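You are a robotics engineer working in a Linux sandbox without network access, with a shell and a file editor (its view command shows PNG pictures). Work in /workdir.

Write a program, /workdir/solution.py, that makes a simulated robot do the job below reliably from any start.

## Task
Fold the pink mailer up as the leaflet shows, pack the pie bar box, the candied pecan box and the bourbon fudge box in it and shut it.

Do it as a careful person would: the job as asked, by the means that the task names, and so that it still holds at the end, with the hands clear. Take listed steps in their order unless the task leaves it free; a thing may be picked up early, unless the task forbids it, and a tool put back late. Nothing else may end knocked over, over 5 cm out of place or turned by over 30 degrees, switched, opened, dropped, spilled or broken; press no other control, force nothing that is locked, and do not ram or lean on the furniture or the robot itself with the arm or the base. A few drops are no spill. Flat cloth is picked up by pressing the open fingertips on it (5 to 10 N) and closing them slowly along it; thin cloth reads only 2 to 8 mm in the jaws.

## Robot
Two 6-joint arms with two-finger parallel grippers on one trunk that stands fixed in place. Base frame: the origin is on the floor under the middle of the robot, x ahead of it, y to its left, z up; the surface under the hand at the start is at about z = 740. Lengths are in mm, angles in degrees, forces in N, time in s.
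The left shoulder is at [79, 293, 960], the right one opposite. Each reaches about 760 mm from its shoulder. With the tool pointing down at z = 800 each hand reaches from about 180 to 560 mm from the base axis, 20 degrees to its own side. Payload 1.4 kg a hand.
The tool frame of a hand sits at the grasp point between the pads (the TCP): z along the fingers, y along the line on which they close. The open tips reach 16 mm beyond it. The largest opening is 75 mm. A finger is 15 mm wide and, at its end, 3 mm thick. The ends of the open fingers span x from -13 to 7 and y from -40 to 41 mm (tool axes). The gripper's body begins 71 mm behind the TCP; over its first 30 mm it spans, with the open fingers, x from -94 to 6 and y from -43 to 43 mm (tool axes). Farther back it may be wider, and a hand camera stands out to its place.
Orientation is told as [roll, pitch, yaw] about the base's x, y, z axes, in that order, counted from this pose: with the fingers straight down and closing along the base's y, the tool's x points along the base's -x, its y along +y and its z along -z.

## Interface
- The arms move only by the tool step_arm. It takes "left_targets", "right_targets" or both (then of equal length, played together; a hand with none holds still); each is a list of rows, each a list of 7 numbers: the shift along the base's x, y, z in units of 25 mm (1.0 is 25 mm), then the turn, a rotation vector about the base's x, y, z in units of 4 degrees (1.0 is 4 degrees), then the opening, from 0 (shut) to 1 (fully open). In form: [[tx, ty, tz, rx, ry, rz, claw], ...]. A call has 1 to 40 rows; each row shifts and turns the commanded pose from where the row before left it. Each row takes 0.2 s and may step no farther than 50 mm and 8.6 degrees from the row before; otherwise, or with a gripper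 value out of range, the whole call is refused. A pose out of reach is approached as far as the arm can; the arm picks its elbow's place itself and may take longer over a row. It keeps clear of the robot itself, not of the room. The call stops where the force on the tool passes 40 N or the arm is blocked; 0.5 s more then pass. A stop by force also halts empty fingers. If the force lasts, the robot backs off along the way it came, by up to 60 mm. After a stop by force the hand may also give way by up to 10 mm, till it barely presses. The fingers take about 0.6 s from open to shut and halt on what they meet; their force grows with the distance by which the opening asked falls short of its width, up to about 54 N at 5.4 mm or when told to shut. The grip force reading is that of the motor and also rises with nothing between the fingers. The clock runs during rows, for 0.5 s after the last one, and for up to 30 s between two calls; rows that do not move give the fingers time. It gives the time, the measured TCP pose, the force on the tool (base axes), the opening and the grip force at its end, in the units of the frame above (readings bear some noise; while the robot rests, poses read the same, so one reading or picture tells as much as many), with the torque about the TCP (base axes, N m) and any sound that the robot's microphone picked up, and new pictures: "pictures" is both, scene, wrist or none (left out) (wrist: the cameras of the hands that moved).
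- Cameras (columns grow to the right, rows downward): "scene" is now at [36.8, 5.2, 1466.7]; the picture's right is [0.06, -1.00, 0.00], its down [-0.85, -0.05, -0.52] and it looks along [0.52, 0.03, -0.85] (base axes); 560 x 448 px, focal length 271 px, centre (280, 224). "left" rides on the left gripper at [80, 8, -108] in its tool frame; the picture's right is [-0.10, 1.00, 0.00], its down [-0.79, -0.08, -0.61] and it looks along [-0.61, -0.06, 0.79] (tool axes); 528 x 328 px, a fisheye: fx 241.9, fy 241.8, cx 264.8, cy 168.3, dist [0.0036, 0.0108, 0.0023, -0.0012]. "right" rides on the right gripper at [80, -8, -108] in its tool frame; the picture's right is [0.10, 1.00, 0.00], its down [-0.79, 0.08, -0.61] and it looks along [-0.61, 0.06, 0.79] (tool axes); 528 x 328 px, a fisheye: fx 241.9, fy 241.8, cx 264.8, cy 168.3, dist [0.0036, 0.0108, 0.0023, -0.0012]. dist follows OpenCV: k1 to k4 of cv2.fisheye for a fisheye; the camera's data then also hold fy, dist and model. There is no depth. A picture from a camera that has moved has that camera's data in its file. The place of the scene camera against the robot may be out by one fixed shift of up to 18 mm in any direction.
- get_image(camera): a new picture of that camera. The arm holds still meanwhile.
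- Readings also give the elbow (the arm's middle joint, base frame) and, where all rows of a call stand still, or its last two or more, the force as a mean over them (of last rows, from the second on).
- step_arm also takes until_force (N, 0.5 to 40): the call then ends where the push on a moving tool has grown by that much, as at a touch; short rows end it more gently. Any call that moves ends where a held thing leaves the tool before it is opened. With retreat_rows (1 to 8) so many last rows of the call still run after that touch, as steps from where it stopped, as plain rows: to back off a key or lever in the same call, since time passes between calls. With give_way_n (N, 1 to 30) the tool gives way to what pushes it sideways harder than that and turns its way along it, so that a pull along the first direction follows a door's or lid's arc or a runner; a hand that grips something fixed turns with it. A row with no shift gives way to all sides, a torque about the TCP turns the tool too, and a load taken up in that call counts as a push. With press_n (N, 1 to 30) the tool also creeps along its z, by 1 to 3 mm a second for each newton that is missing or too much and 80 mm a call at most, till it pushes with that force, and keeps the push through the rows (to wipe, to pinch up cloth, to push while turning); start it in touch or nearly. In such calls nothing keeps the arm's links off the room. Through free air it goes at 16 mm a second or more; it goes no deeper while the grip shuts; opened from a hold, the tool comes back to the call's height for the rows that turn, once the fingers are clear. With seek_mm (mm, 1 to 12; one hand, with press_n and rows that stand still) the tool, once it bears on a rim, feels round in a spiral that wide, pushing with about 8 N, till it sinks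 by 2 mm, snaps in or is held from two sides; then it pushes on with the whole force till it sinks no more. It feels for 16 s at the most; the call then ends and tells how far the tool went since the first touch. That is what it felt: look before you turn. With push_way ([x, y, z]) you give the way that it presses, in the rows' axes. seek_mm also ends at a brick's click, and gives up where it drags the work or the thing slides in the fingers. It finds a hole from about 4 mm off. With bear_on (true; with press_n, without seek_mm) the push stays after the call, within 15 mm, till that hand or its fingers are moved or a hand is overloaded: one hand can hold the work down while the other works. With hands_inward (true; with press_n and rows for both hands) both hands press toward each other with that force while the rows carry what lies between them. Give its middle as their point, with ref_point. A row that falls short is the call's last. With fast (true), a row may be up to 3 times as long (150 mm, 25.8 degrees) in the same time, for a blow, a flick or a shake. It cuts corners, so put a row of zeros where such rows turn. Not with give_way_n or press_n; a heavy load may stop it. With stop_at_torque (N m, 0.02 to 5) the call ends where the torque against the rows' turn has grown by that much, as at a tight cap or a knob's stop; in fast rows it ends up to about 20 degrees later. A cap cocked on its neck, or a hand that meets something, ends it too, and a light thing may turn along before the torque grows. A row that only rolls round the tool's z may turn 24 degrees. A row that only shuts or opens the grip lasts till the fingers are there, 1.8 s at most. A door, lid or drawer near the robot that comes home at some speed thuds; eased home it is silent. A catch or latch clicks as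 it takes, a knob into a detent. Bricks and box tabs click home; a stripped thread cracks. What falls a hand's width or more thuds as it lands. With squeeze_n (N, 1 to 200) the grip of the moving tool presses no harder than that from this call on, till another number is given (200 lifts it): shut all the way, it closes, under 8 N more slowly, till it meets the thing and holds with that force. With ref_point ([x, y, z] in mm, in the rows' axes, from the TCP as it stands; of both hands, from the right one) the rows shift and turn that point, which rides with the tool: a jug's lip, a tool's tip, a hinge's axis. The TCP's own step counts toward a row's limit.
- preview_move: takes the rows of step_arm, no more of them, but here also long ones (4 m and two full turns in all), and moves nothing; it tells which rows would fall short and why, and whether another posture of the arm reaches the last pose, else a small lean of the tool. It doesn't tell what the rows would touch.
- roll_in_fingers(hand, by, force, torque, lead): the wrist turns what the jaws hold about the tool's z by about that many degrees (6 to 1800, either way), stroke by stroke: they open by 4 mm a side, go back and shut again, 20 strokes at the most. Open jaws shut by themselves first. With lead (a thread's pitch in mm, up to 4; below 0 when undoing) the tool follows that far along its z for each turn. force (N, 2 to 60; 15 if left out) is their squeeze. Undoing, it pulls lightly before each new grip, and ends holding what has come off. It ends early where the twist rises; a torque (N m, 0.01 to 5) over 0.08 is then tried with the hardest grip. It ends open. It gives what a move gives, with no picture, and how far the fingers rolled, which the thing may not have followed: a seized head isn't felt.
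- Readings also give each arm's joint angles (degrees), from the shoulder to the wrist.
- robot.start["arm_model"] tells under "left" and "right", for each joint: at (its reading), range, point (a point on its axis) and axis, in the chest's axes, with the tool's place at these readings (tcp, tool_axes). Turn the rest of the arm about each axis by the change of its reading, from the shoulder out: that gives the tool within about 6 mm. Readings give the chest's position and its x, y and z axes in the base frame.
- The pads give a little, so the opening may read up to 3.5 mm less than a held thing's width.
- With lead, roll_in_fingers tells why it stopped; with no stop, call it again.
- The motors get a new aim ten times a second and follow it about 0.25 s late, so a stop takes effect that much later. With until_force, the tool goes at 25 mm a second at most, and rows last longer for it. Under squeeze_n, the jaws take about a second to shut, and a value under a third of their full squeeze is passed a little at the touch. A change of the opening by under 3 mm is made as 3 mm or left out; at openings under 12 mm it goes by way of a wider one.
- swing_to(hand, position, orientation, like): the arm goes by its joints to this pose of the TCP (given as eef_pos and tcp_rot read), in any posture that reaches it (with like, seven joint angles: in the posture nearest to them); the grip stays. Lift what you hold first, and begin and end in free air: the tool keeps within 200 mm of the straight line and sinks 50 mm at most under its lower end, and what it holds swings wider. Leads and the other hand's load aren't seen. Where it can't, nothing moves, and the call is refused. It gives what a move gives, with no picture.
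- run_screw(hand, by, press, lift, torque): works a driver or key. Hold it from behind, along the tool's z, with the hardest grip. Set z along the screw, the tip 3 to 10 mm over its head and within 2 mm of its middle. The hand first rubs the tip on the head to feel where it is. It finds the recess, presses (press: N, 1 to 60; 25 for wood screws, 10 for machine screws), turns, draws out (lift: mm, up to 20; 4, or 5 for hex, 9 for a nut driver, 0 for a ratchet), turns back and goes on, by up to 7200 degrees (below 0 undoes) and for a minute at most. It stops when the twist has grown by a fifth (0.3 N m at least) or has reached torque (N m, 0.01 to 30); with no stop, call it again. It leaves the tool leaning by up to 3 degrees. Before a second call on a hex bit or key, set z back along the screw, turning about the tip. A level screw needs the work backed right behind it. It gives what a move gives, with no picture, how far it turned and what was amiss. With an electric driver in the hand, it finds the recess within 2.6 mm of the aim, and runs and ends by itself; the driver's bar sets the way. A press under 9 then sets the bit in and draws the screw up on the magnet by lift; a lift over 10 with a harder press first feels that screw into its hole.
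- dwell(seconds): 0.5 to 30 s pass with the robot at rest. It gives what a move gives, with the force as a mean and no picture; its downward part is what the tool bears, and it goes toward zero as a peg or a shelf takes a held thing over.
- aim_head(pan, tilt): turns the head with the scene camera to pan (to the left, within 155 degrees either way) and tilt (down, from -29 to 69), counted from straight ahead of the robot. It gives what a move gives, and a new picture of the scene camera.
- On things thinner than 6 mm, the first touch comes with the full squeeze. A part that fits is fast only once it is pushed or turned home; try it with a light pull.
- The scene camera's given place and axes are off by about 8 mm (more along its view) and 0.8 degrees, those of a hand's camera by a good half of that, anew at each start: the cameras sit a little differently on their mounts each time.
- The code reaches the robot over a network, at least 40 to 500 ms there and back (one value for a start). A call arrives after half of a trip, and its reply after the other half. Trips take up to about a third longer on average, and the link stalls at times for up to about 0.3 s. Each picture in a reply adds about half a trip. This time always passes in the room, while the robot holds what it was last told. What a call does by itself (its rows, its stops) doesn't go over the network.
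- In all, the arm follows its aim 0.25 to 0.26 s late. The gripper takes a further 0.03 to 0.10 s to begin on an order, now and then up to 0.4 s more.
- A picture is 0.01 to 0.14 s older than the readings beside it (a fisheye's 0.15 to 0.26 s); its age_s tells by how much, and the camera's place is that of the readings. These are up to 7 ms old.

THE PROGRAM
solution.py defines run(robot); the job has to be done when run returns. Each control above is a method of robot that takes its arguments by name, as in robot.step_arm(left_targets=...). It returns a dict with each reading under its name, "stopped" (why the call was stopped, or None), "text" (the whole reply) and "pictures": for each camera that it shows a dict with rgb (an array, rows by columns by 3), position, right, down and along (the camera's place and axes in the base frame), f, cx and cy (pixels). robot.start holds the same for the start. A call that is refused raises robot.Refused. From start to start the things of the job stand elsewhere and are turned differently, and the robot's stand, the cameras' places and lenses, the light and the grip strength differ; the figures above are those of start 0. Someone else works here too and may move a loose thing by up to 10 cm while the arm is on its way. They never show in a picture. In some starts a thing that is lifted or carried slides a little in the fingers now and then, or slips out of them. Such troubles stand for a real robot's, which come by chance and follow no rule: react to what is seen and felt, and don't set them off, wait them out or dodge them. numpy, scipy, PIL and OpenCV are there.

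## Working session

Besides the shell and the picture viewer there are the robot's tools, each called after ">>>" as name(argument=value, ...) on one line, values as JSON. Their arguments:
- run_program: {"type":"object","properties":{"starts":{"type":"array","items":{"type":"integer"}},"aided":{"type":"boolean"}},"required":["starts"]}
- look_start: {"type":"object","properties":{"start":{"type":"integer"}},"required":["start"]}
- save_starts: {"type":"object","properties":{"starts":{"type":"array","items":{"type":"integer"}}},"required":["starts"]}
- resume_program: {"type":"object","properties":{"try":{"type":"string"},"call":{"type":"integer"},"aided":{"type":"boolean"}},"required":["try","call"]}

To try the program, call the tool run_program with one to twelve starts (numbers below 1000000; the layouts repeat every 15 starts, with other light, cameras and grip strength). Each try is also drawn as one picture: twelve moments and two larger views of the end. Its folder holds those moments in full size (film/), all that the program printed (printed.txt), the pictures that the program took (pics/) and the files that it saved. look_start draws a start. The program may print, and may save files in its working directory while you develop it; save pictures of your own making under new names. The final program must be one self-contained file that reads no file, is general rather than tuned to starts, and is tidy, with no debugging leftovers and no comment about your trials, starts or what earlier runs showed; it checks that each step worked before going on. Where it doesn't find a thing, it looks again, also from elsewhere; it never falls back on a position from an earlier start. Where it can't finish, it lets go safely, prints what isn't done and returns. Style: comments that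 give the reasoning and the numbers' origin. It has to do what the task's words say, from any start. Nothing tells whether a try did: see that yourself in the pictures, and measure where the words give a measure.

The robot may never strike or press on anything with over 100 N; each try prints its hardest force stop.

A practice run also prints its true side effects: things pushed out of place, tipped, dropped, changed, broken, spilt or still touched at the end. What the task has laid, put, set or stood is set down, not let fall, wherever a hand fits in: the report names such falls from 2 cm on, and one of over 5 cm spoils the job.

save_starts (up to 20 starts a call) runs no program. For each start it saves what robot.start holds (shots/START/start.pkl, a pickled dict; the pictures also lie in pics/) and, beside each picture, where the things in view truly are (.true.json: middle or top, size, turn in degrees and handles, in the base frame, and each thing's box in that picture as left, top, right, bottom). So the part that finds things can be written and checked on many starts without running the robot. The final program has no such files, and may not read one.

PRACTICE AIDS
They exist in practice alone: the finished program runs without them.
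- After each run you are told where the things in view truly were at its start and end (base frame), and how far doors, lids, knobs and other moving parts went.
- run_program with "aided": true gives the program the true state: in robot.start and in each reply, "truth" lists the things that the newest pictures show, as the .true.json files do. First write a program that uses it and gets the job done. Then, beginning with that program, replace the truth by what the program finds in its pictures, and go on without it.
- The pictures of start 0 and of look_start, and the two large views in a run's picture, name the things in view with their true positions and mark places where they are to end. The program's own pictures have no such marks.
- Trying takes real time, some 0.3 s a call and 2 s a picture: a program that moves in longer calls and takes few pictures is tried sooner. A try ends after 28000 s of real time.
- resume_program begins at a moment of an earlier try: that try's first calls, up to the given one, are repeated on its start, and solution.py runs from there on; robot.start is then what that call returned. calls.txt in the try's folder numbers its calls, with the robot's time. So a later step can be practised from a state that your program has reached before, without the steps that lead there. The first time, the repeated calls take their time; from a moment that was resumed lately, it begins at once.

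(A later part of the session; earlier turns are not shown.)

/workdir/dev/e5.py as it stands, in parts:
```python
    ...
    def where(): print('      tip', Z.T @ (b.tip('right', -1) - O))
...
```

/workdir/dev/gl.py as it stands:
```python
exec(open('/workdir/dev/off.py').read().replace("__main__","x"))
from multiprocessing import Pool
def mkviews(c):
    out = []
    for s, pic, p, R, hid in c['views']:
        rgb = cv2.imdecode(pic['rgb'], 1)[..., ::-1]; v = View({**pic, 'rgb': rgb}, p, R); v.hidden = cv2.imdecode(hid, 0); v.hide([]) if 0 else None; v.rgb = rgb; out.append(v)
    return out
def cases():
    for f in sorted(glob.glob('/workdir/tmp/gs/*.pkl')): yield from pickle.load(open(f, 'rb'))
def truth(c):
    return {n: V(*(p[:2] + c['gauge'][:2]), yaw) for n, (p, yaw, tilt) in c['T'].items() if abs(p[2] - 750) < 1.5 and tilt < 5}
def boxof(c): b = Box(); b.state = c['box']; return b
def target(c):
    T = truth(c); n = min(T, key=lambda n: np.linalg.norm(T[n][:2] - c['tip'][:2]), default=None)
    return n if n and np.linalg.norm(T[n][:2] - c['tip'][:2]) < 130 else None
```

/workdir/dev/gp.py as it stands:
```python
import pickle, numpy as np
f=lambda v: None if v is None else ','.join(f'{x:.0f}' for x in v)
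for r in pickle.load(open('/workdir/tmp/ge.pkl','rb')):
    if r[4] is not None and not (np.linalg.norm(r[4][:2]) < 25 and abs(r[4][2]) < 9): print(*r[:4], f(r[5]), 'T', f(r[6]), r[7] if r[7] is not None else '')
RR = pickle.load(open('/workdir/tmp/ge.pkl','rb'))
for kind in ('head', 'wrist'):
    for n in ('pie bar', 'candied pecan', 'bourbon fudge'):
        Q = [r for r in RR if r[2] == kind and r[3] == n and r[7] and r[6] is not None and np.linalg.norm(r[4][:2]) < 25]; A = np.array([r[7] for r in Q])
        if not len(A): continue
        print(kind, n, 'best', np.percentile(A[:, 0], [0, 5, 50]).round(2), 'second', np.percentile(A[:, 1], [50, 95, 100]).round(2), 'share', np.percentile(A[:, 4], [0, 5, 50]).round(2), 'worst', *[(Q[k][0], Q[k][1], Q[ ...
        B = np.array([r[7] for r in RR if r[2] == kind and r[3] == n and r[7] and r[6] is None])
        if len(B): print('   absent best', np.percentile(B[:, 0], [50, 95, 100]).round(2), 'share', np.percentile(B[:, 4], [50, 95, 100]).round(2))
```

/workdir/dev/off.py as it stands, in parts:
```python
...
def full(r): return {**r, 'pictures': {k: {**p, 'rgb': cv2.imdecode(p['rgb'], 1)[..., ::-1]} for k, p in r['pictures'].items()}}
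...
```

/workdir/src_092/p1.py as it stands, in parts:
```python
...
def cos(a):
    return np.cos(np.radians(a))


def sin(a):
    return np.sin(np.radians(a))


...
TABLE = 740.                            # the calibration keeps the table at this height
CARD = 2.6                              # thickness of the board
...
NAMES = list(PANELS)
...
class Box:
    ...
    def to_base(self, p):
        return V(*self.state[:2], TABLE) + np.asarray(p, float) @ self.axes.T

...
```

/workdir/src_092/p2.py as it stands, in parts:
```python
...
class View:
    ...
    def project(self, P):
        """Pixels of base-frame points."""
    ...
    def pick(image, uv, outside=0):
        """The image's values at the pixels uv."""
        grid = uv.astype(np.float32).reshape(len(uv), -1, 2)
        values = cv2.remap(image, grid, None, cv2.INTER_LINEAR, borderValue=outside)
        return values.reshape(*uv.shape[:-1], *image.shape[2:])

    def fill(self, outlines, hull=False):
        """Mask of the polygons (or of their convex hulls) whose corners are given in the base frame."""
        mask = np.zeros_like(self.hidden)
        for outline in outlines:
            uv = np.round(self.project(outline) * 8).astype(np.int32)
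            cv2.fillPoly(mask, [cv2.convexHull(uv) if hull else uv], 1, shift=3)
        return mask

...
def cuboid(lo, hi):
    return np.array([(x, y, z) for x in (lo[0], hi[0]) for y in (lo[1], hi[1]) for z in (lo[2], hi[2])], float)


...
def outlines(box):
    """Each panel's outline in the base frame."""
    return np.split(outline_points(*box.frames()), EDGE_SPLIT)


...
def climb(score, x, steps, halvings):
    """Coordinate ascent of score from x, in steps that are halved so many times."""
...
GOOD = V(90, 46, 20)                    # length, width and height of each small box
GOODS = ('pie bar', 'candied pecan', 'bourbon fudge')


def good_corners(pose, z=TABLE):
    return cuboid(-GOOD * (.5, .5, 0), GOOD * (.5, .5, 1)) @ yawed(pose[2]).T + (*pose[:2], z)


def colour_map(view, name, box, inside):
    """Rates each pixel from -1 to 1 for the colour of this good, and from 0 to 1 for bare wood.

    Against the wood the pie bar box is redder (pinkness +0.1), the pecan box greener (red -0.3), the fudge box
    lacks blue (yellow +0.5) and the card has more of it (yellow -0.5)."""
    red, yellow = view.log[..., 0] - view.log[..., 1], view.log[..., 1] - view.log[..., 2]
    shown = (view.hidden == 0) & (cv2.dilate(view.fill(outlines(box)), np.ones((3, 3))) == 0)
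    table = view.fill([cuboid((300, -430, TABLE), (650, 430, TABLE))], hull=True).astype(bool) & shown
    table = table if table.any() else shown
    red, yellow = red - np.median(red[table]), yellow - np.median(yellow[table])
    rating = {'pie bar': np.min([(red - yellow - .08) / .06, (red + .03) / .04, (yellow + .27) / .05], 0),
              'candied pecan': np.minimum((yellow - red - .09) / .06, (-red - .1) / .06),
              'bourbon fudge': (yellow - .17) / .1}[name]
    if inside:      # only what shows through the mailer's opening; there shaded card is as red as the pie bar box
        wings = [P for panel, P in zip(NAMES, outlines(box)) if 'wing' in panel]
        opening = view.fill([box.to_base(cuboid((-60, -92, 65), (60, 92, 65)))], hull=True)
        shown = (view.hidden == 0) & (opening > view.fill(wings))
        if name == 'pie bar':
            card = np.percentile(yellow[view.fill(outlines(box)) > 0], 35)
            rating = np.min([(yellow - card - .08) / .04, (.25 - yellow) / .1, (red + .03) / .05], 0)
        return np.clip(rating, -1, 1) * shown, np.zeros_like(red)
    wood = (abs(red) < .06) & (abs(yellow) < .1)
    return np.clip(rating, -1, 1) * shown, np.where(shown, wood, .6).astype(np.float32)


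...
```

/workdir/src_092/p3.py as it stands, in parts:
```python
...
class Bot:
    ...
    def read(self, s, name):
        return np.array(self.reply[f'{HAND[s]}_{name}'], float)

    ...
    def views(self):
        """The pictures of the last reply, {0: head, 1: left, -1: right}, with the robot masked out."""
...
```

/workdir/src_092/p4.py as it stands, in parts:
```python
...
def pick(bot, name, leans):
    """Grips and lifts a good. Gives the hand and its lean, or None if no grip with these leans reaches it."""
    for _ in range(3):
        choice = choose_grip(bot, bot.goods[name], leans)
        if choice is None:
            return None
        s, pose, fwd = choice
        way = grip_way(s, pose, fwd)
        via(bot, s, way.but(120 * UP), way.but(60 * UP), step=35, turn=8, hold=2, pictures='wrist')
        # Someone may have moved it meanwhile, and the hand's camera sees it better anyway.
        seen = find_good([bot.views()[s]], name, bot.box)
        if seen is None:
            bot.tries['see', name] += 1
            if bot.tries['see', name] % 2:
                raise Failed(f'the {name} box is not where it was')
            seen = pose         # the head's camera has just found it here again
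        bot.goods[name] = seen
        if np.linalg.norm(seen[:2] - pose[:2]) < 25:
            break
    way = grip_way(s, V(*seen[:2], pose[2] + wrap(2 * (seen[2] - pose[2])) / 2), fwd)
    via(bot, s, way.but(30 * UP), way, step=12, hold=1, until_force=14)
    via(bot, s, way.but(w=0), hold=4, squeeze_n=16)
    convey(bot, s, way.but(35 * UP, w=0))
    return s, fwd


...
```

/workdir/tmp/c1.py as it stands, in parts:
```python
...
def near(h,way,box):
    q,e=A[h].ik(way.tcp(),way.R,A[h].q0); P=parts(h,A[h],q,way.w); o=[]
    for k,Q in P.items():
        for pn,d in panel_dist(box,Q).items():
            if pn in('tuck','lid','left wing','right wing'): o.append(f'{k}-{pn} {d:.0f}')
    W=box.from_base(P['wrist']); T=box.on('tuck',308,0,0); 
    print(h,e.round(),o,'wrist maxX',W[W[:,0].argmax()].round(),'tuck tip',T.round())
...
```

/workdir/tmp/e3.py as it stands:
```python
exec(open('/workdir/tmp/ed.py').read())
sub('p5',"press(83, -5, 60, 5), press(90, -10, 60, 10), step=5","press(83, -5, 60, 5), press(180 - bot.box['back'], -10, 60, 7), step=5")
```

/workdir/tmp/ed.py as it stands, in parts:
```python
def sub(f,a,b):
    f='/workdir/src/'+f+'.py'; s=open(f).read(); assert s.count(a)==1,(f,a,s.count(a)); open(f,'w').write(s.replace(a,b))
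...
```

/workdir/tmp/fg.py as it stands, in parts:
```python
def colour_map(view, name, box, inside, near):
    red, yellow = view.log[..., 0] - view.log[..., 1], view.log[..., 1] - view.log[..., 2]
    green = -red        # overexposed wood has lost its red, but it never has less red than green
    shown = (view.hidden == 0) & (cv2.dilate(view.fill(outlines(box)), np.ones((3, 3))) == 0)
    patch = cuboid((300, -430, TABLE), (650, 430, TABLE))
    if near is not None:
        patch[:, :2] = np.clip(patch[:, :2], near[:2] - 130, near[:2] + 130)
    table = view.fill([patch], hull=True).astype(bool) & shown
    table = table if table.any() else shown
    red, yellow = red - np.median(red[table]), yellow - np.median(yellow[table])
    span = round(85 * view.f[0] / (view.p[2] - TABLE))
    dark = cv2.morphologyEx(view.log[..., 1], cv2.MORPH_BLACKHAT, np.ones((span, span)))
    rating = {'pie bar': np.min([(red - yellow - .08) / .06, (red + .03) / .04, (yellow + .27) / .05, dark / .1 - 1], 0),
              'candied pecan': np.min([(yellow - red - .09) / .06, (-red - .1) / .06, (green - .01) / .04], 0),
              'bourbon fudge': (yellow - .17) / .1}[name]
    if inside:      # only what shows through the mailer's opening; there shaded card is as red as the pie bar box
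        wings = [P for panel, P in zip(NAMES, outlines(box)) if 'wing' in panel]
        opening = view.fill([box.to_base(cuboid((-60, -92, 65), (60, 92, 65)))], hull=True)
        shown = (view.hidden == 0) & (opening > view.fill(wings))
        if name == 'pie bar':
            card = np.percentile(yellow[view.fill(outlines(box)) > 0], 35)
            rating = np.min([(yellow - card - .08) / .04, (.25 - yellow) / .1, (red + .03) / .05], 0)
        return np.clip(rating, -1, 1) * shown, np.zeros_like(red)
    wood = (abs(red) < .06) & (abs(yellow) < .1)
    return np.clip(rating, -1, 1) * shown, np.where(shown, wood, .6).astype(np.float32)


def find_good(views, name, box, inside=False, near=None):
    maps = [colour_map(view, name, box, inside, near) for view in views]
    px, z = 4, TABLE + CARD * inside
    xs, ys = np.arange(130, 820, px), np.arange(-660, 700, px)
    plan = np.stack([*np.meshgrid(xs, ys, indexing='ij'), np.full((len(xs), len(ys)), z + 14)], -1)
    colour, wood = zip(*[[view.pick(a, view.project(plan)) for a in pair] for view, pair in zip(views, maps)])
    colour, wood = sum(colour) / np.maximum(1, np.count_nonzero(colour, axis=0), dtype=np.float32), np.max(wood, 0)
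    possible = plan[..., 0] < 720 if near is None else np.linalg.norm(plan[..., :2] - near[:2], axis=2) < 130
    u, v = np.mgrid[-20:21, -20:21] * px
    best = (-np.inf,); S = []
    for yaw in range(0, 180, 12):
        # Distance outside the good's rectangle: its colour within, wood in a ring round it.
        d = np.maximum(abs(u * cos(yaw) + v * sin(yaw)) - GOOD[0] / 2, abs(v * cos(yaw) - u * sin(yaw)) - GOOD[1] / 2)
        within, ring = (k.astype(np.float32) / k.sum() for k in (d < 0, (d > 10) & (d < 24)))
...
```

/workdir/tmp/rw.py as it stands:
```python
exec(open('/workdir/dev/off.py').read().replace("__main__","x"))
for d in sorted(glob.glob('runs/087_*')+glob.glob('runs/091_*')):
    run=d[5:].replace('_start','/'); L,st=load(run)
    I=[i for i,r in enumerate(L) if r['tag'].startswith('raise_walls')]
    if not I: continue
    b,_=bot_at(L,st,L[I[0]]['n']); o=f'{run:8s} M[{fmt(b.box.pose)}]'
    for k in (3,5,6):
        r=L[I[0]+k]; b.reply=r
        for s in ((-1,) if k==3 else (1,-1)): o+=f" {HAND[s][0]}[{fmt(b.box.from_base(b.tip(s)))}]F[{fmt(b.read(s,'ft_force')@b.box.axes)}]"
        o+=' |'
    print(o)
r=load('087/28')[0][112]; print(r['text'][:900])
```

```bash
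cd /workdir && cat tmp/ed.py && cat src/dbg.py && cat > tmp/e1.py <<'E'
exec(open('/workdir/tmp/ed.py').read())
s = open('/workdir/src/p2.py').read()
i = s.index('def colour_map')
new = '''def colour_map(view, name, box, inside, near):
    """Rates each pixel from -1 to 1 for the colour of this good, and from 0 to 1 for bare wood.

    Against the wood the pie bar box is redder (pinkness +0.1) and darker, the pecan box greener (red -0.3), the
    fudge box lacks blue (yellow +0.5) and the card has more of it (yellow -0.5)."""
    red, yellow = view.log[..., 0] - view.log[..., 1], view.log[..., 1] - view.log[..., 2]
    green = -red        # overexposed wood has lost its red, but it never has less red than green
    shown = (view.hidden == 0) & (cv2.dilate(view.fill(outlines(box)), np.ones((3, 3))) == 0)
    patch = cuboid((300, -430, TABLE), (650, 430, TABLE))
    if near is not None:
        patch[:, :2] = np.clip(patch[:, :2], near[:2] - NEARBY, near[:2] + NEARBY)
    table = view.fill([patch], hull=True).astype(bool) & shown
    table = table if table.any() else shown
    red, yellow = red - np.median(red[table]), yellow - np.median(yellow[table])
    span = round(85 * view.f[0] / (view.p[2] - TABLE))      # pixels across a patch that is wider than a good
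    dark = cv2.morphologyEx(view.log[..., 1], cv2.MORPH_BLACKHAT, np.ones((span, span)))
    tests = {'pie bar': [(red - yellow - .08) / .06, (red + .03) / .04, (yellow + .27) / .05, (dark - .1) / .1],
             'candied pecan': [(yellow - red - .09) / .06, (-red - .1) / .06, (green - .01) / .04],
             'bourbon fudge': [(yellow - .17) / .1]}[name]
    wood = np.where(shown, (abs(red) < .06) & (abs(yellow) < .1), .6)
    if inside:      # only what shows through the mailer's opening; there shaded card is as red as the pie bar box
        wings = [P for panel, P in zip(NAMES, outlines(box)) if 'wing' in panel]
        opening = view.fill([box.to_base(cuboid((-60, -92, 65), (60, 92, 65)))], hull=True)
        shown, wood = (view.hidden == 0) & (opening > view.fill(wings)), 0 * wood
        if name == 'pie bar':
            card = np.percentile(yellow[view.fill(outlines(box)) > 0], 35)
            tests = [(yellow - card - .08) / .04, (.25 - yellow) / .1, (red + .03) / .05]
    return np.clip(np.min(tests, 0), -1, 1) * shown, wood.astype(np.float32)


def find_good(views, name, box, inside=False, near=None):
    """Pose (x, y, direction of the long side) of a good on the table, near a pose or in the mailer; or None."""
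    maps = [colour_map(view, name, box, inside, near) for view in views]
    px, z = 4, TABLE + CARD * inside
    xs, ys = np.arange(130, 820, px), np.arange(-660, 700, px)
    plan = np.stack([*np.meshgrid(xs, ys, indexing='ij'), np.full((len(xs), len(ys)), z + 14)], -1)
    colour, wood = zip(*[[view.pick(a, view.project(plan)) for a in pair] for view, pair in zip(views, maps)])
    colour, wood = sum(colour) / np.maximum(1, np.count_nonzero(colour, axis=0), dtype=np.float32), np.max(wood, 0)
    reached = plan[..., 0] < 720        # no hand gets farther
    possible = reached if near is None else np.linalg.norm(plan[..., :2] - near[:2], axis=2) < NEARBY
    u, v = np.mgrid[-20:21, -20:21] * px
    best = (-np.inf,)
    for yaw in range(0, 180, 12):
        # Distance outside the good's rectangle: its colour within, wood in a ring round it.
        d = np.maximum(abs(u * cos(yaw) + v * sin(yaw)) - GOOD[0] / 2, abs(v * cos(yaw) - u * sin(yaw)) - GOOD[1] / 2)
        within, ring = (k.astype(np.float32) / k.sum() for k in (d < 0, (d > 10) & (d < 24)))
        filled, bare = cv2.filter2D(colour, -1, within), cv2.filter2D(wood, -1, ring)
        # The leaflet's drawings are as red as the pie bar box, but have paper round them.
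        drawn = (plan[..., 0] > 660) & (bare < .45) & (name == 'pie bar')
        score = np.where(possible & ~drawn, filled + (filled > .05) - cv2.filter2D(colour, -1, ring) / 2 + bare, -9)
        i, j = np.unravel_index(score.argmax(), score.shape)
        best = max(best, (score[i, j], (xs[i], ys[j], yaw)))

    def masks(pose):
        corners = good_corners(pose, z)         # in the mailer, neighbours hide all but the top
        return [view.fill([corners[1::2] if inside else corners], hull=True) for view in views]

    def match(pose):
        return sum(float((mask * m[0]).sum()) for mask, m in zip(masks(pose), maps))

    pose, score = climb(match, best[1], (6, 6, 8), 3)
    shown = sum(np.count_nonzero(mask * m[0]) for mask, m in zip(masks(pose), maps))
    found = (score > (.1 if inside else .2) * shown and shown > .4 * max(map(np.sum, masks(pose)))
             and np.linalg.norm(pose[:2] - best[1][:2]) < 25)       # a fit that wanders off has found some larger thing
    return pose if found else None
'''
open('/workdir/src/p2.py', 'w').write(s[:i] + new)
sub('p2', "GOODS = ('pie bar', 'candied pecan', 'bourbon fudge')\n", "GOODS = ('pie bar', 'candied pecan', 'bourbon fudge')\nNEARBY = 130                            # someone may move a thing by 100 mm\n")
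sub('p4', "seen = find_good([bot.views()[s]], name, bot.box)", "seen = find_good([bot.views()[s]], name, bot.box, near=pose)")
E
python3 tmp/e1.py; grep -n "find_good" dev/*.py | head -20; awk 'length>120' src/*.py
```

```text
def sub(f,a,b):
    f='/workdir/src/'+f+'.py'; s=open(f).read(); assert s.count(a)==1,(f,a,s.count(a)); open(f,'w').write(s.replace(a,b))
def cut(f,a,b,new):
    f='/workdir/src/'+f+'.py'; s=open(f).read(); i=s.index(a); j=s.index(b,i) if b else len(s); open(f,'w').write(s[:i]+new+s[j:])

# ================================================================ development harness (not in the final file)
import pickle, sys, time, traceback, base64
LOG = []; OUT = []; G = dict(n=0, truth={}, gauge=np.zeros(3), t0=time.time())
TN = {'lid': 'lid', 'tuck flap': 'tuck', 'front wall': 'front', 'back wall': 'back'}
for _sd in ('left', 'right'):
    for _a, _b in (('inner wall', 'inner'), ('wall top', 'top'), ('outer wall', 'outer'), ('lid wing', 'wing'), ('back ear', 'back ear'), ('front ear', 'front ear')): TN[_sd + ' ' + _a] = _sd + ' ' + _b
def short(n): w = n.split(); return n[:2] if len(w) == 1 else w[0][0].upper() + (w[1][:2] if len(w) == 2 else w[1][0] + 'e')
def say(*a, loud=False):
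    OUT.append(' '.join(map(str, a)))
    if loud: print(OUT[-1])
def true_box(T=None):
    b = Box(); b.tilt = 0
    for t in (T or G['truth']).values():
        if t['name'] == 'pink mailer': b.state[:3] = V(*t['centre'][:2], wrap(t['yaw'] + 90)); b.tilt = t['tilt']
        if 'now' in t and t['name'][12:] in TN: b[TN[t['name'][12:]]] = t['now']
    return b
def fmt(v): return ','.join(f'{x:.0f}' for x in v)
def state_line(b, names=None): return f"M[{fmt(b.pose)}]" + (f"t{b.tilt}" if getattr(b, 'tilt', 0) else '') + ' ' + ' '.join(f'{short(n)}{b[n]:.0f}' for n in NAMES[1:] if abs(b[n]) > 2 and (names is None or n in names))
def caller():
    f = sys._getframe(1); o = []
    while f:
        if f.f_code.co_name not in ('go', 'via', '_via', '<listcomp>', 'call', 'caller', 'convey', 'look_from', 'work', 'run', '<lambda>', 'wrapped') and f.f_code.co_name in globals(): o.append(f'{f.f_code.co_name}:{f.f_lineno}')
        f = f.f_back
    return o[0] if o else ''
class Spy:
    def __init__(s, robot): s.r = robot; s.start = robot.start; s.Refused = robot.Refused; s.bot = None
    def __getattr__(s, name):
        def call(**kw):
            who = caller(); extra = name == 'step_arm' and 'pictures' not in kw and FILM and who.split(':')[0] in FILM and all(r[-1][:6] == [0] * 6 for k, r in kw.items() if k.endswith('targets'))
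            if extra: kw['pictures'] = FILM_CAMS
            if type(s.r).__name__ == 'Fake': s.r.tag = who
            r = getattr(s.r, name)(**kw); G['n'] += 1
            if type(s.r).__name__ == 'Fake': return r
            seen = [t['name'][12:] for t in r.get('truth', [])] if r.get('pictures') else []
            if seen: G['truth'].update({t['name']: t for t in r['truth']})
            d = dict(r); d.update(n=G['n'], tag=who, T=dict(G['truth'])); d['pictures'] = {k: {**p, 'rgb': cv2.imencode('.jpg' if extra else '.png', np.ascontiguousarray(p['rgb'][..., ::-1]))[1].ravel()} for k, p in (r.get('pictures') or {}).items()}; LOG.append(d)
            b = s.bot; old = b.reply; b.reply = r; o = f"{G['n']} {who}"; tb = true_box(); ref = tb.but(tb.pose + G['gauge']) if seen else b.box
            for k in HAND:
                if HAND[k] + '_targets' in kw or r['stopped']: o += f" {HAND[k][0]}[{fmt(ref.from_base(b.tip(k)))}]F[{fmt(b.read(k, 'ft_force') @ ref.axes)}]w{b.width(k):.0f}"
            b.reply = old
            if seen: o += ' ' + state_line(tb, [TN.get(n) for n in seen])
            note = [l[:120] for l in r['text'].split('\n') if ' hand' in l or 'sound' in l or 'heard' in l or 'click' in l]
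            say(o, *note)
            if r['stopped'] and 'held' not in r['stopped'] or 'out of reach' in r['text']: say('  !', G['n'], who, note[0][:100] if note else '', loud=True)
            return r
        return call
def snapshot(bot): return pickle.dumps({**{k: v for k, v in bot.__dict__.items() if k not in ('robot', 'reply', 'arm', 'target', 'box')}, 'offsets': {s: bot.arm[s].offsets for s in HAND}, 'state': bot.box.state, 'gauge': G['gauge'], 'n': G['n']})
def restore(bot, blob):
    d = pickle.loads(blob); bot.box = Box(); bot.box.state = d.pop('state'); G['gauge'] = d.pop('gauge'); G['n'] = d.pop('n')
    for s, o in d.pop('offsets').items(): bot.arm[s].offsets = o
    bot.__dict__.update(d); bot.packed = dict(bot.packed); bot.tries = collections.Counter(bot.tries); bot.latched = bot.latched if isinstance(bot.latched, set) else {s for s, n in bot.latched.items() if n}; bot.target = {s: post(s) for s in HAND}
_measure = measure
def measure(*a):
    r = _measure(*a); G['m'] = r[0]; return r
_survey = survey
def survey(bot, *creases):
    before = bot.box.state.copy(); t = time.time(); _survey(bot, *creases); last = [r for r in LOG if r.get('pictures') or r is LOG[0]][-1]; last.update(before=before, creases=creases)
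    tb = true_box()
    if G['truth']:
        if not G['gauge'].any(): G['gauge'] = V(*(bot.box.pose - tb.pose)[:2], wrap(bot.box.pose[2] - tb.pose[2]))
        e = bot.box.state - tb.state; e[:3] -= G['gauge']; e[2] = wrap(e[2])
        seen = [TN.get(t['name'][12:]) for t in last.get('truth', [])]
        bad = {n: e[2 + k] for k, n in enumerate(NAMES) if k and n in seen and abs(e[2 + k]) > 6}
        say(f"== {G['n']} {G.get('step', '')} {state_line(tb)} | m{G.get('m', 0):.2f} e[{fmt(e[:3])}]", *[f'{short(n)}{v:+.0f}' for n, v in bad.items()])
        if CHEAT:
            if abs(e[:3]).max() > 6: bot.box.state[:3] -= e[:3]
            for n, v in bad.items():
                if abs(v) > 10: bot.box[n] = tb[n]
    else: say(f"== {G['n']} {G.get('step', '')} {state_line(bot.box)} | m{G.get('m', 0):.2f}")
    if bot.packed or 'pack' in G.get('step', ''):
        ref = tb.but(tb.pose + G['gauge']); o = f"{G['n']}   packed"
        for n in GOODS:
            t = G['truth'].get(n + ' box')
            if t: o += f" {n[:3]} T[{fmt(tb.from_base(V(*t['centre'])))},{wrap(2 * (t['yaw'] + 90 - tb.pose[2])) / 2:.0f}]t{t['tilt']}"
            if n in bot.packed: o += f"[{fmt(bot.packed[n])}]"
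        say(o)
    LOG[-1]['snap'] = snapshot(bot); G['step'] = ''
    if STOP and STOP(bot): raise SystemExit
def _wrap(f):
    def wrapped(bot, *a):
        G['step'] = f.__name__ + (str([x for x in a if not isinstance(x, np.ndarray)]) if a else ''); G.setdefault('path', []).append(G['step'].replace('[]', '').replace(' ', ''))
        try: return f(bot, *a)
        except Failed as e: G['step'] += ' FAILED'; say('  FAILED', G['n'], G['step'], str(e)[:70], loud=True); raise
    wrapped.__name__ = f.__name__; return wrapped
for _n in 'calibrate park drag carry prise_lid crease_tuck crease_front raise_walls fold_ear crease_side roll_side open_lid fold_wing pack spread shut press_lid reopen'.split():
    if _n in globals(): globals()[_n] = _wrap(globals()[_n])
_locate = locate_goods
def locate_goods(bot, names):
    _locate(bot, names); o = f"-- {G['n']} goods"
    for n in names:
        t = G['truth'].get(n + ' box'); p = bot.goods.get(n)
        o += f" {n[:3]} " + ('NONE' if p is None else f'[{fmt(p)}]') + (f"e[{fmt([*(p[:2] - t['centre'][:2]), wrap(2 * (p[2] - t['yaw'] - 90)) / 2])}]" if t and p is not None else '')
    say(o); LOG[-1]['snap0'] = snapshot(bot)
_run, _Bot = run, Bot
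def Bot(robot): robot.bot = _Bot(robot); return robot.bot
def run(robot):
    spy = Spy(robot)
    try:
        if RESUME:
            bot = Bot(spy); restore(bot, base64.b64decode(RESUME))
            try: survey(bot, *NAMES[1:]); work(bot)
            except Failed as e: print('Not finished:', e)
        else: _run(spy)
    except SystemExit: pass
    except Exception: print(traceback.format_exc()[-900:])
    finally:
        if type(robot).__name__ != 'Fake':
            pickle.dump(LOG, open('log.pkl', 'wb')); open('trace.txt', 'w').write('\n'.join(OUT) + '\n')
CHEAT = True; FILM = (); FILM_CAMS = 'scene'; RESUME = None; STOP = None
_scan = scan_creases
def scan_creases(views, box, names):
    _scan(views, box, names)
    if sys._getframe(1).f_code.co_name != 'survey': say(G['n'], 'scan', state_line(box, names))
SPLIT = ()
_via = via
def via(bot, s, *ways, **o):
    if sys._getframe(1).f_code.co_name in SPLIT and 'hold' in o: return all([_via(bot, s, w, **o) for w in ways])
    return _via(bot, s, *ways, **o)
dev/dry2.py:86:    ns.update(scan_creases=lambda *a: None, calibrate=calibrate, survey=survey, locate_goods=locate, find_good=lambda v, n, b: goods[n], park=park, grip_way=grip_way)
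dev/ge.py:1:# ge.py : evaluates find_good on the labelled set
dev/ge.py:13:            kw = dict(near=c['tip']) if c['kind'] == 'wrist' and 'near' in inspect.signature(find_good).parameters else {}
dev/ge.py:14:            p = find_good(vs, n, b, **kw)
dev/ing.py:15:            p=find_good(views,n,b.box,inside=True); o+=f" | {n[:3]} "+(f"T[{fmt([*c[:2],wrap(2*(t['yaw']+90-tb.pose[2]))/2])}]" if ins else 'out')
    for _a, _b in (('inner wall', 'inner'), ('wall top', 'top'), ('outer wall', 'outer'), ('lid wing', 'wing'), ('back ear', 'back ear'), ('front ear', 'front ear')): TN[_sd + ' ' + _a] = _sd + ' ' + _b
def short(n): w = n.split(); return n[:2] if len(w) == 1 else w[0][0].upper() + (w[1][:2] if len(w) == 2 else w[1][0] + 'e')
def state_line(b, names=None): return f"M[{fmt(b.pose)}]" + (f"t{b.tilt}" if getattr(b, 'tilt', 0) else '') + ' ' + ' '.join(f'{short(n)}{b[n]:.0f}' for n in NAMES[1:] if abs(b[n]) > 2 and (names is None or n in names))
        if f.f_code.co_name not in ('go', 'via', '_via', '<listcomp>', 'call', 'caller', 'convey', 'look_from', 'work', 'run', '<lambda>', 'wrapped') and f.f_code.co_name in globals(): o.append(f'{f.f_code.co_name}:{f.f_lineno}')
            who = caller(); extra = name == 'step_arm' and 'pictures' not in kw and FILM and who.split(':')[0] in FILM and all(r[-1][:6] == [0] * 6 for k, r in kw.items() if k.endswith('targets'))
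            d = dict(r); d.update(n=G['n'], tag=who, T=dict(G['truth'])); d['pictures'] = {k: {**p, 'rgb': cv2.imencode('.jpg' if extra else '.png', np.ascontiguousarray(p['rgb'][..., ::-1]))[1].ravel()} for k, p in (r.get('pictures') or {}).items()}; LOG.append(d)
            b = s.bot; old = b.reply; b.reply = r; o = f"{G['n']} {who}"; tb = true_box(); ref = tb.but(tb.pose + G['gauge']) if seen else b.box
                if HAND[k] + '_targets' in kw or r['stopped']: o += f" {HAND[k][0]}[{fmt(ref.from_base(b.tip(k)))}]F[{fmt(b.read(k, 'ft_force') @ ref.axes)}]w{b.width(k):.0f}"
            note = [l[:120] for l in r['text'].split('\n') if ' hand' in l or 'sound' in l or 'heard' in l or 'click' in l]
            if r['stopped'] and 'held' not in r['stopped'] or 'out of reach' in r['text']: say('  !', G['n'], who, note[0][:100] if note else '', loud=True)
def snapshot(bot): return pickle.dumps({**{k: v for k, v in bot.__dict__.items() if k not in ('robot', 'reply', 'arm', 'target', 'box')}, 'offsets': {s: bot.arm[s].offsets for s in HAND}, 'state': bot.box.state, 'gauge': G['gauge'], 'n': G['n']})
    d = pickle.loads(blob); bot.box = Box(); bot.box.state = d.pop('state'); G['gauge'] = d.pop('gauge'); G['n'] = d.pop('n')
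    bot.__dict__.update(d); bot.packed = dict(bot.packed); bot.tries = collections.Counter(bot.tries); bot.latched = bot.latched if isinstance(bot.latched, set) else {s for s, n in bot.latched.items() if n}; bot.target = {s: post(s) for s in HAND}
    before = bot.box.state.copy(); t = time.time(); _survey(bot, *creases); last = [r for r in LOG if r.get('pictures') or r is LOG[0]][-1]; last.update(before=before, creases=creases)
        say(f"== {G['n']} {G.get('step', '')} {state_line(tb)} | m{G.get('m', 0):.2f} e[{fmt(e[:3])}]", *[f'{short(n)}{v:+.0f}' for n, v in bad.items()])
            if t: o += f" {n[:3]} T[{fmt(tb.from_base(V(*t['centre'])))},{wrap(2 * (t['yaw'] + 90 - tb.pose[2])) / 2:.0f}]t{t['tilt']}"
        G['step'] = f.__name__ + (str([x for x in a if not isinstance(x, np.ndarray)]) if a else ''); G.setdefault('path', []).append(G['step'].replace('[]', '').replace(' ', ''))
for _n in 'calibrate park drag carry prise_lid crease_tuck crease_front raise_walls fold_ear crease_side roll_side open_lid fold_wing pack spread shut press_lid reopen'.split():
        o += f" {n[:3]} " + ('NONE' if p is None else f'[{fmt(p)}]') + (f"e[{fmt([*(p[:2] - t['centre'][:2]), wrap(2 * (p[2] - t['yaw'] - 90)) / 2])}]" if t and p is not None else '')
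```

```bash
cd /workdir && sed -i 's/find_good=lambda v, n, b: goods\[n\]/find_good=lambda v, n, b, **k: goods[n]/' dev/dry2.py && ./mk "" && cat dev/ge.py dev/ing.py && (nohup python3 dev/ge.py > tmp/ge.out 2>&1 &) ; nproc; grep -n "raise_walls" -A0 runs/093_start221/trace.txt | cut -c1-220 | head -70
```

```text
# ge.py : evaluates find_good on the labelled set
exec(open('/workdir/dev/gl.py').read())
if len(sys.argv) > 1: exec(open(sys.argv[1]).read())
import inspect
def one(f):
    out = []
    for c in pickle.load(open(f, 'rb')):
        if c['kind'] == 'head' and c['run'] < '09': continue
        vs = mkviews(c); T = truth(c); b = boxof(c)
        for n in (GOODS if c['kind'] == 'head' else [target(c)]):
            if n is None or len(sys.argv) > 2 and n[:3] != sys.argv[2]: continue
            G.pop('dbg', 0)
            kw = dict(near=c['tip']) if c['kind'] == 'wrist' and 'near' in inspect.signature(find_good).parameters else {}
            p = find_good(vs, n, b, **kw)
            if n not in T: e = None if p is None else V(999, 999, 0)
            else: e = V(np.nan, np.nan, np.nan) if p is None else V(*(p[:2] - T[n][:2]), wrap(2 * (p[2] - T[n][2])) / 2)
            out.append((c['run'], c['n'], c['kind'], n, e, p, T.get(n), G.get('dbg')))
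    return out
cv2.setNumThreads(1); t = time.time()
R = sum(Pool(2).map(one, sorted(glob.glob('/workdir/tmp/gs/*.pkl')), 1), []); pickle.dump(R, open('/workdir/tmp/ge.pkl', 'wb'))
for kind in ('head', 'wrist'):
    for n in GOODS:
        E = np.array([r[4] for r in R if r[2] == kind and r[3] == n and r[6] is not None])
        if not len(E): continue
        ok = np.linalg.norm(E[:, :2], axis=1) < 25
        print(kind, n, len(E), 'missed', np.isnan(E[:, 0]).sum(), 'wrong', (~ok).sum() - np.isnan(E[:, 0]).sum(), 'p50/p95/max', np.percentile(abs(E[ok]), [50, 95, 100], axis=0).round(1).tolist(), 'absent', sum(r[2] == kind and r[3] == n and r[6] is None for r in R))
exec(open("/workdir/dev/gp.py").read()); R = []
for r in R:
    if r[4] is not None and not (np.linalg.norm(r[4][:2]) < 10 and abs(r[4][2]) < 10) and (k := k + 1) < 40: print(*r[:4], 'None' if r[5] is None else fmt(r[5]), 'T', None if r[6] is None else fmt(r[6]), r[7] if r[7] is not None else '')
print(f'{time.time() - t:.0f}s')
# in-box goods detection on all surveys of runs given
exec(open('/workdir/dev/off.py').read())
import inspect
for run in sys.argv[1:]:
    L,st=load(run)
    for r in L:
        if not r['tag'].startswith('survey') or len(r['pictures'])!=3: continue
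        nxt=[x['n'] for x in L if x['n']>=r['n'] and x.get('snap')]
        if not nxt: continue
        b,_=bot_at(L,st,nxt[0]); b.reply=full(r); tb=true_box(r['T'])
        if tb['left outer']<80 or abs(b.box.pose[2])>30 or not b.brought: continue
        views=list(b.views().values()); o=f"{run} {r['n']}"
        for n in GOODS:
            t=r['T'][n+' box']; c=tb.from_base(V(*t['centre'])); ins=abs(c[0])<70 and abs(c[1])<100
            p=find_good(views,n,b.box,inside=True); o+=f" | {n[:3]} "+(f"T[{fmt([*c[:2],wrap(2*(t['yaw']+90-tb.pose[2]))/2])}]" if ins else 'out')
            o+=' None' if p is None else f" [{fmt([*b.box.from_base(V(*p[:2],TABLE))[:2],wrap(2*(p[2]-b.box.pose[2]))/2])}]"
            o+=' %.2f %.2f'%G.get('q',(0,0))
        print(o)
2
5:95 raise_walls:1322 l[-138,24,68]F[-0,1,0]w44 r[61,-17,67]F[2,-2,1]w0
--
9:99 raise_walls:1325 l[-104,24,27]F[-0,1,1]w44
10:100 raise_walls:1326 l[-94,19,38]F[-1,-1,-2]w44 M[407,39,-89] fr30 li7
11:101 raise_walls:1326 l[-88,20,47]F[-2,4,-4]w44 M[407,39,-89] fr40 li7
12:102 raise_walls:1326 l[-81,20,52]F[-3,0,-6]w44 M[407,39,-89] fr48 li7
13:103 raise_walls:1326 l[-72,20,57]F[-6,1,-4]w44 M[407,39,-89] fr60 li7
14:104 raise_walls:1326 l[-58,20,61]F[-4,-1,-3]w44 M[407,39,-89] fr78 li7
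15:105 raise_walls:1326 l[-46,20,62]F[-6,-4,0]w44 M[407,39,-89] fr92 li7
16:106 raise_walls:1326 l[-34,19,58]F[-5,-2,4]w44 M[407,39,-89] fr108 li7
17:107 raise_walls:1326 l[-34,19,46]F[-4,-2,5]w22 M[407,39,-89] fr121 li7
18:108 raise_walls:1326 l[-29,21,39]F[-1,0,5]w0 M[407,39,-89] fr136 li7 Lfe-3 Rfe-3
19:109 raise_walls:1326 l[-24,20,33]F[-5,0,11]w0 M[407,39,-89] fr143 li7 Lfe-17 Rfe-17
20:110 raise_walls:1327 l[-20,19,19]F[1,0,14]w0 M[407,39,-89] fr158 li7 Lfe-67 Rfe-67
21:111 raise_walls:1328 l[-23,25,22]F[2,2,5]w0
22:112 raise_walls:1330 r[10,-13,7]F[0,2,1]w0 M[407,40,-89] fr157 li7 Lfe-67 Rfe-67
23:113 raise_walls:1330 r[61,-7,68]F[-1,3,-2]w0 M[407,40,-89] fr158 li7 Lfe-64 Rfe-64
24:114 raise_walls:1330 r[292,-4,109]F[0,-0,1]w0 M[407,40,-89] fr158 li7 tu56 Lfe-64 Rfe-64
25:115 raise_walls:1330 r[323,-3,57]F[1,0,-0]w0 M[407,40,-89] fr158 li7 tu56 Lfe-64 Rfe-64
26:116 raise_walls:1332
27:117 raise_walls:1333 r[246,0,7]F[1,1,-2]w0
28:118 raise_walls:1334 r[237,-1,7]F[4,1,-1]w0 M[407,43,-89] fr158 li10 tu56 Lfe-66 Rfe-66
29:119 raise_walls:1334 r[232,-0,31]F[2,3,-3]w0 M[407,43,-89] fr158 ba5 li14 tu56 Lfe-66 Rfe-66
30:120 raise_walls:1334 r[221,-1,63]F[-0,-1,-1]w0 M[407,43,-89] fr158 ba11 li19 tu56 Lfe-66 Rfe-66
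31:121 raise_walls:1334 r[205,-1,92]F[3,3,-3]w0 M[407,43,-89]t1 fr159 ba17 li23 tu56 Lfe-68 Rfe-68
32:122 raise_walls:1334 r[184,-2,119]F[1,-2,-0]w0 M[407,43,-89]t1 fr159 ba28 li24 tu56 Lfe-68 Rfe-68
33:123 raise_walls:1334 r[159,-2,139]F[2,0,-3]w0 M[407,43,-89] fr159 ba40 li24 tu56 Lfe-68 Rfe-68
34:124 raise_walls:1334 r[137,-3,133]F[1,1,1]w0 M[407,43,-89] fr158 ba47 li24 tu56 Lfe-67 Rfe-67
35:125 raise_walls:1334 r[115,-4,120]F[3,1,-0]w0 M[407,43,-89] fr158 ba55 li22 tu56 Lfe-67 Rfe-67
36:126 raise_walls:1334 r[98,-4,104]F[3,1,-1]w0 M[407,43,-89] fr158 ba63 li20 tu56 Lfe-67 Rfe-67
37:127 raise_walls:1334 r[84,-4,89]F[3,-1,2]w0 M[407,43,-89] fr158 ba72 li17 tu56 Lfe-67 Rfe-67
38:128 raise_walls:1335 r[67,-3,80]F[4,-1,1]w0 M[407,43,-89] fr158 ba84 li14 tu56 Lfe-67 Rfe-67
39:129 raise_walls:1335 r[57,-3,67]F[5,-2,1]w0 M[407,43,-89] fr159 ba94 li12 tu56 Lfe-67 Rfe-67
40:130 raise_walls:1335 r[49,-3,54]F[2,-1,3]w0 M[407,43,-89] fr159 ba104 li11 tu56 Lfe-67 Rfe-67
41:131 raise_walls:1335 r[49,-5,44]F[6,-3,2]w0 M[407,43,-89] fr159 ba106 li11 tu56 Lfe-67 Rfe-67
42:132 raise_walls:1335 r[42,-4,38]F[6,-2,4]w0 M[407,43,-89] fr159 ba118 li9 tu56 Lfe-67 Rfe-67
43:133 raise_walls:1335 r[36,-4,34]F[6,-1,8]w0 M[407,43,-89] fr159 ba127 li-2 tu51 Lfe-67 Rfe-67
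44:134 raise_walls:1335 r[31,-5,30]F[8,-1,14]w0 M[407,43,-89] fr158 ba136 li-13 tu45 Lfe-67 Rfe-67
45:135 raise_walls:1337 l[-222,5,99]F[2,-3,-0]w0
46:136 raise_walls:1339 r[50,-8,13]F[4,0,16]w0 M[405,59,-87] fr95 ba137 tu44 Lbe-3 Rbe-3
47:137 raise_walls:1340 r[158,-0,105]F[-0,1,-2]w0
--
51:== 138 raise_walls M[404,75,-88] fr95 ba78 tu44 Lfe-37 Lbe-3 Rfe-37 Rbe-3 | m0.86 e[-0,1,-0]
```

```bash
cd /workdir && cat dev/rw.py; grep -h "== .* raise_walls" runs/0{83,84,87,88,92}_start*/trace.txt | cut -c1-200 | head -70
```

```text
exec(open('/workdir/dev/off.py').read().replace("__main__","x"))
for run in sys.argv[1:]:
    L, st = load(run)
    I = [i for i, r in enumerate(L) if r['tag'].startswith('raise_walls')]
    if not I: continue
    snap = [x['snap'] for x in L[:I[0]] if 'snap' in x][-1]; rb = R0(); rb.start = pickle.load(open(f'/workdir/shots/{st % 15}/start.pkl', 'rb')); b = _Bot(rb); restore(b, snap)
    t0 = true_box(L[I[0]]['T']); nxt = next(r for r in L[I[-1]:] if r.get('pictures')); t1 = true_box(nxt['T'])
    o = f"{run} slid {fmt(t0.from_base(t1.to_base((0,0,0)))[:2])} ba{t1['back']:.0f} "
    for i in I[4:-1]:
        b.reply = L[i]; o += f" | {L[i]['tag'][-2:]} l{fmt(b.box.from_base(b.tip(1)))[:]}"
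        if i in I[7:]: o += f" F{fmt((b.read(1,'ft_force')@b.box.axes)[::2])} r{fmt(b.box.from_base(b.tip(-1))[::2])}"
    print(o)
== 94 raise_walls M[408,38,-90] fr95 ba93 tu45 Lfe-38 Lbe-28 Rfe-38 Rbe-28 | m0.83 e[2,2,-0] li+65 tu+66
== 95 raise_walls M[401,49,-88] fr94 ba88 tu45 Lfe-33 Lbe-14 Rfe-33 Rbe-14 | m0.92 e[-2,2,1] Rbe-6
== 110 raise_walls M[413,62,-91] fr95 ba81 tu46 Lfe-38 Rfe-38 | m0.85 e[-1,0,-0] li-7 tu+7 Rbe-20
== 95 raise_walls M[414,30,-91] fr95 ba91 tu44 Lfe-39 Lbe-22 Rfe-39 Rbe-22 | m0.93 e[-0,-2,-0]
== 107 raise_walls M[414,45,-89] fr94 ba91 tu44 Lfe-33 Lbe-22 Rfe-33 Rbe-22 | m0.83 e[2,0,-0]
== 114 raise_walls M[425,29,-91] fr84 ba94 tu41 Lfe-32 Lbe-31 Rfe-32 Rbe-31 | m0.92 e[-2,-3,0] tu-9
== 101 raise_walls M[400,38,-87] fr95 ba90 tu45 Lfe-37 Lbe-21 Rfe-37 Rbe-21 | m0.95 e[1,0,-0]
== 117 raise_walls M[407,32,-93] fr95 ba95 tu45 Lfe-37 Lbe-32 Rfe-37 Rbe-32 | m0.87 e[0,-1,1]
== 132 raise_walls M[395,21,-90] fr81 ba96 tu46 Lfe-24 Lbe-37 Rfe-24 Rbe-37 | m0.84 e[-1,-0,-1] li+8 tu-9 Lwi+7
== 98 raise_walls M[403,46,-87] fr90 ba89 tu44 Lfe-22 Lbe-18 Rfe-22 Rbe-18 | m0.90 e[-2,2,0] Lfe-7
== 111 raise_walls M[398,40,-88] fr95 ba90 tu44 Lfe-36 Lbe-20 Rfe-37 Rbe-20 | m0.96 e[-1,-1,-1]
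== 119 raise_walls M[402,50,-88] fr94 ba90 tu46 Lfe-36 Rfe-36 Rbe-20 | m0.82 e[-0,-1,1]
== 100 raise_walls M[411,48,-90] fr94 ba88 tu45 Lfe-33 Lbe-14 Rfe-33 Rbe-14 | m0.79 e[-0,0,0] ba-7 li+9 Lbe-7 Lwi+7 Rwi+7
== 107 raise_walls M[406,32,-89] fr95 ba92 tu45 Lfe-38 Lbe-24 Rfe-38 Rbe-24 | m0.96 e[1,1,-0]
== 127 raise_walls M[406,34,-90] fr94 ba95 tu46 Lfe-36 Lbe-33 Rfe-36 Rbe-33 | m0.87 e[0,-1,0]
== 95 raise_walls M[413,32,-94] fr93 ba92 tu45 Lfe-32 Lbe-26 Rfe-32 Rbe-26 | m0.90 e[-1,-1,0]
== 104 raise_walls M[405,31,-91] fr95 ba91 tu43 Lfe-37 Lbe-24 Rfe-37 Rbe-24 | m0.91 e[1,2,-0]
== 99 raise_walls M[405,39,-89] fr94 ba92 tu45 Lfe-34 Lbe-24 Rfe-34 Rbe-24 | m0.91 e[-2,3,0]
== 119 raise_walls M[399,45,-88] fr95 ba89 tu44 Lfe-37 Lbe-18 Rfe-37 Rbe-18 | m0.90 e[-1,0,-0]
== 123 raise_walls FAILED M[417,26,-91] fr65 li7 tu54 | m0.91 e[-1,1,0]
== 139 raise_walls M[418,37,-90] fr95 ba90 tu43 Lfe-38 Lbe-19 Rfe-38 Rbe-19 | m0.93 e[-2,1,0]
== 123 raise_walls M[401,53,-88] fr93 ba86 tu44 Lfe-32 Rfe-33 Rbe-12 | m0.77 e[1,-2,0] tu-15
== 99 raise_walls M[408,45,-89] fr95 ba88 tu46 Lfe-38 Lbe-16 Rfe-38 Rbe-16 | m0.88 e[0,-0,-0]
== 94 raise_walls M[403,38,-89] fr95 ba90 tu45 Lfe-38 Lbe-21 Rfe-38 Rbe-21 | m0.96 e[-0,-2,-0]
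== 106 raise_walls M[409,48,-87] fr95 ba89 tu45 Lfe-36 Rfe-36 Rbe-18 | m0.92 e[2,0,0]
== 115 raise_walls M[410,30,-91] fr85 ba95 tu43 Lfe-26 Lbe-33 Rfe-26 Rbe-33 | m0.86 e[-2,-3,1] Lfe-6
== 123 raise_walls M[403,51,-87] fr94 ba90 tu44 Lfe-33 Rfe-33 Rbe-21 | m0.75 e[-0,1,0] Lwi+6
== 115 raise_walls M[402,47,-89] fr95 ba87 tu45 Lfe-37 Lbe-13 Rfe-37 Rbe-13 | m0.93 e[-1,-2,-0]
== 116 raise_walls M[419,48,-90] fr95 ba92 tu45 Lfe-38 Lbe-26 Rfe-38 Rbe-26 | m0.92 e[-1,1,-0]
== 105 raise_walls M[407,49,-88] fr95 ba89 tu44 Lfe-38 Rfe-38 Rbe-18 | m0.93 e[1,1,0]
== 100 raise_walls M[406,40,-90] fr94 ba89 tu44 Lfe-35 Lbe-17 Rfe-35 Rbe-17 | m0.79 e[1,-1,-0] Rbe+7
== 130 raise_walls M[409,40,-88] fr94 ba94 tu44 Lfe-36 Lbe-31 Rfe-36 Rbe-31 | m0.91 e[-0,-2,-0]
== 103 raise_walls M[414,39,-88] fr94 ba93 tu44 Lfe-37 Lbe-28 Rfe-37 Rbe-28 | m0.93 e[0,1,-0] tu-15
== 147 raise_walls M[405,32,-90] fr90 ba92 tu44 Lfe-23 Lbe-25 Rfe-23 Rbe-25 | m0.81 e[-1,-0,-0] Lfe-9
== 125 raise_walls M[406,54,-87] fr95 ba88 tu46 Lfe-37 Rfe-37 Rbe-14 | m0.73 e[3,0,0]
== 104 raise_walls M[405,45,-90] fr94 ba89 tu43 Lfe-35 Lbe-18 Rfe-35 Rbe-18 | m0.90 e[-0,-1,0]
== 109 raise_walls M[407,90,-86] fr94 ba68 tu45 Lfe-36 Rfe-36 | m0.84 e[-0,1,0]
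== 123 raise_walls M[396,33,-89] fr86 ba95 tu43 Lfe-34 Lbe-32 Rfe-34 Rbe-32 | m0.81 e[-0,1,-1] Rbe+8grep: runs/088_start*/trace.txt: No such file or directory
```

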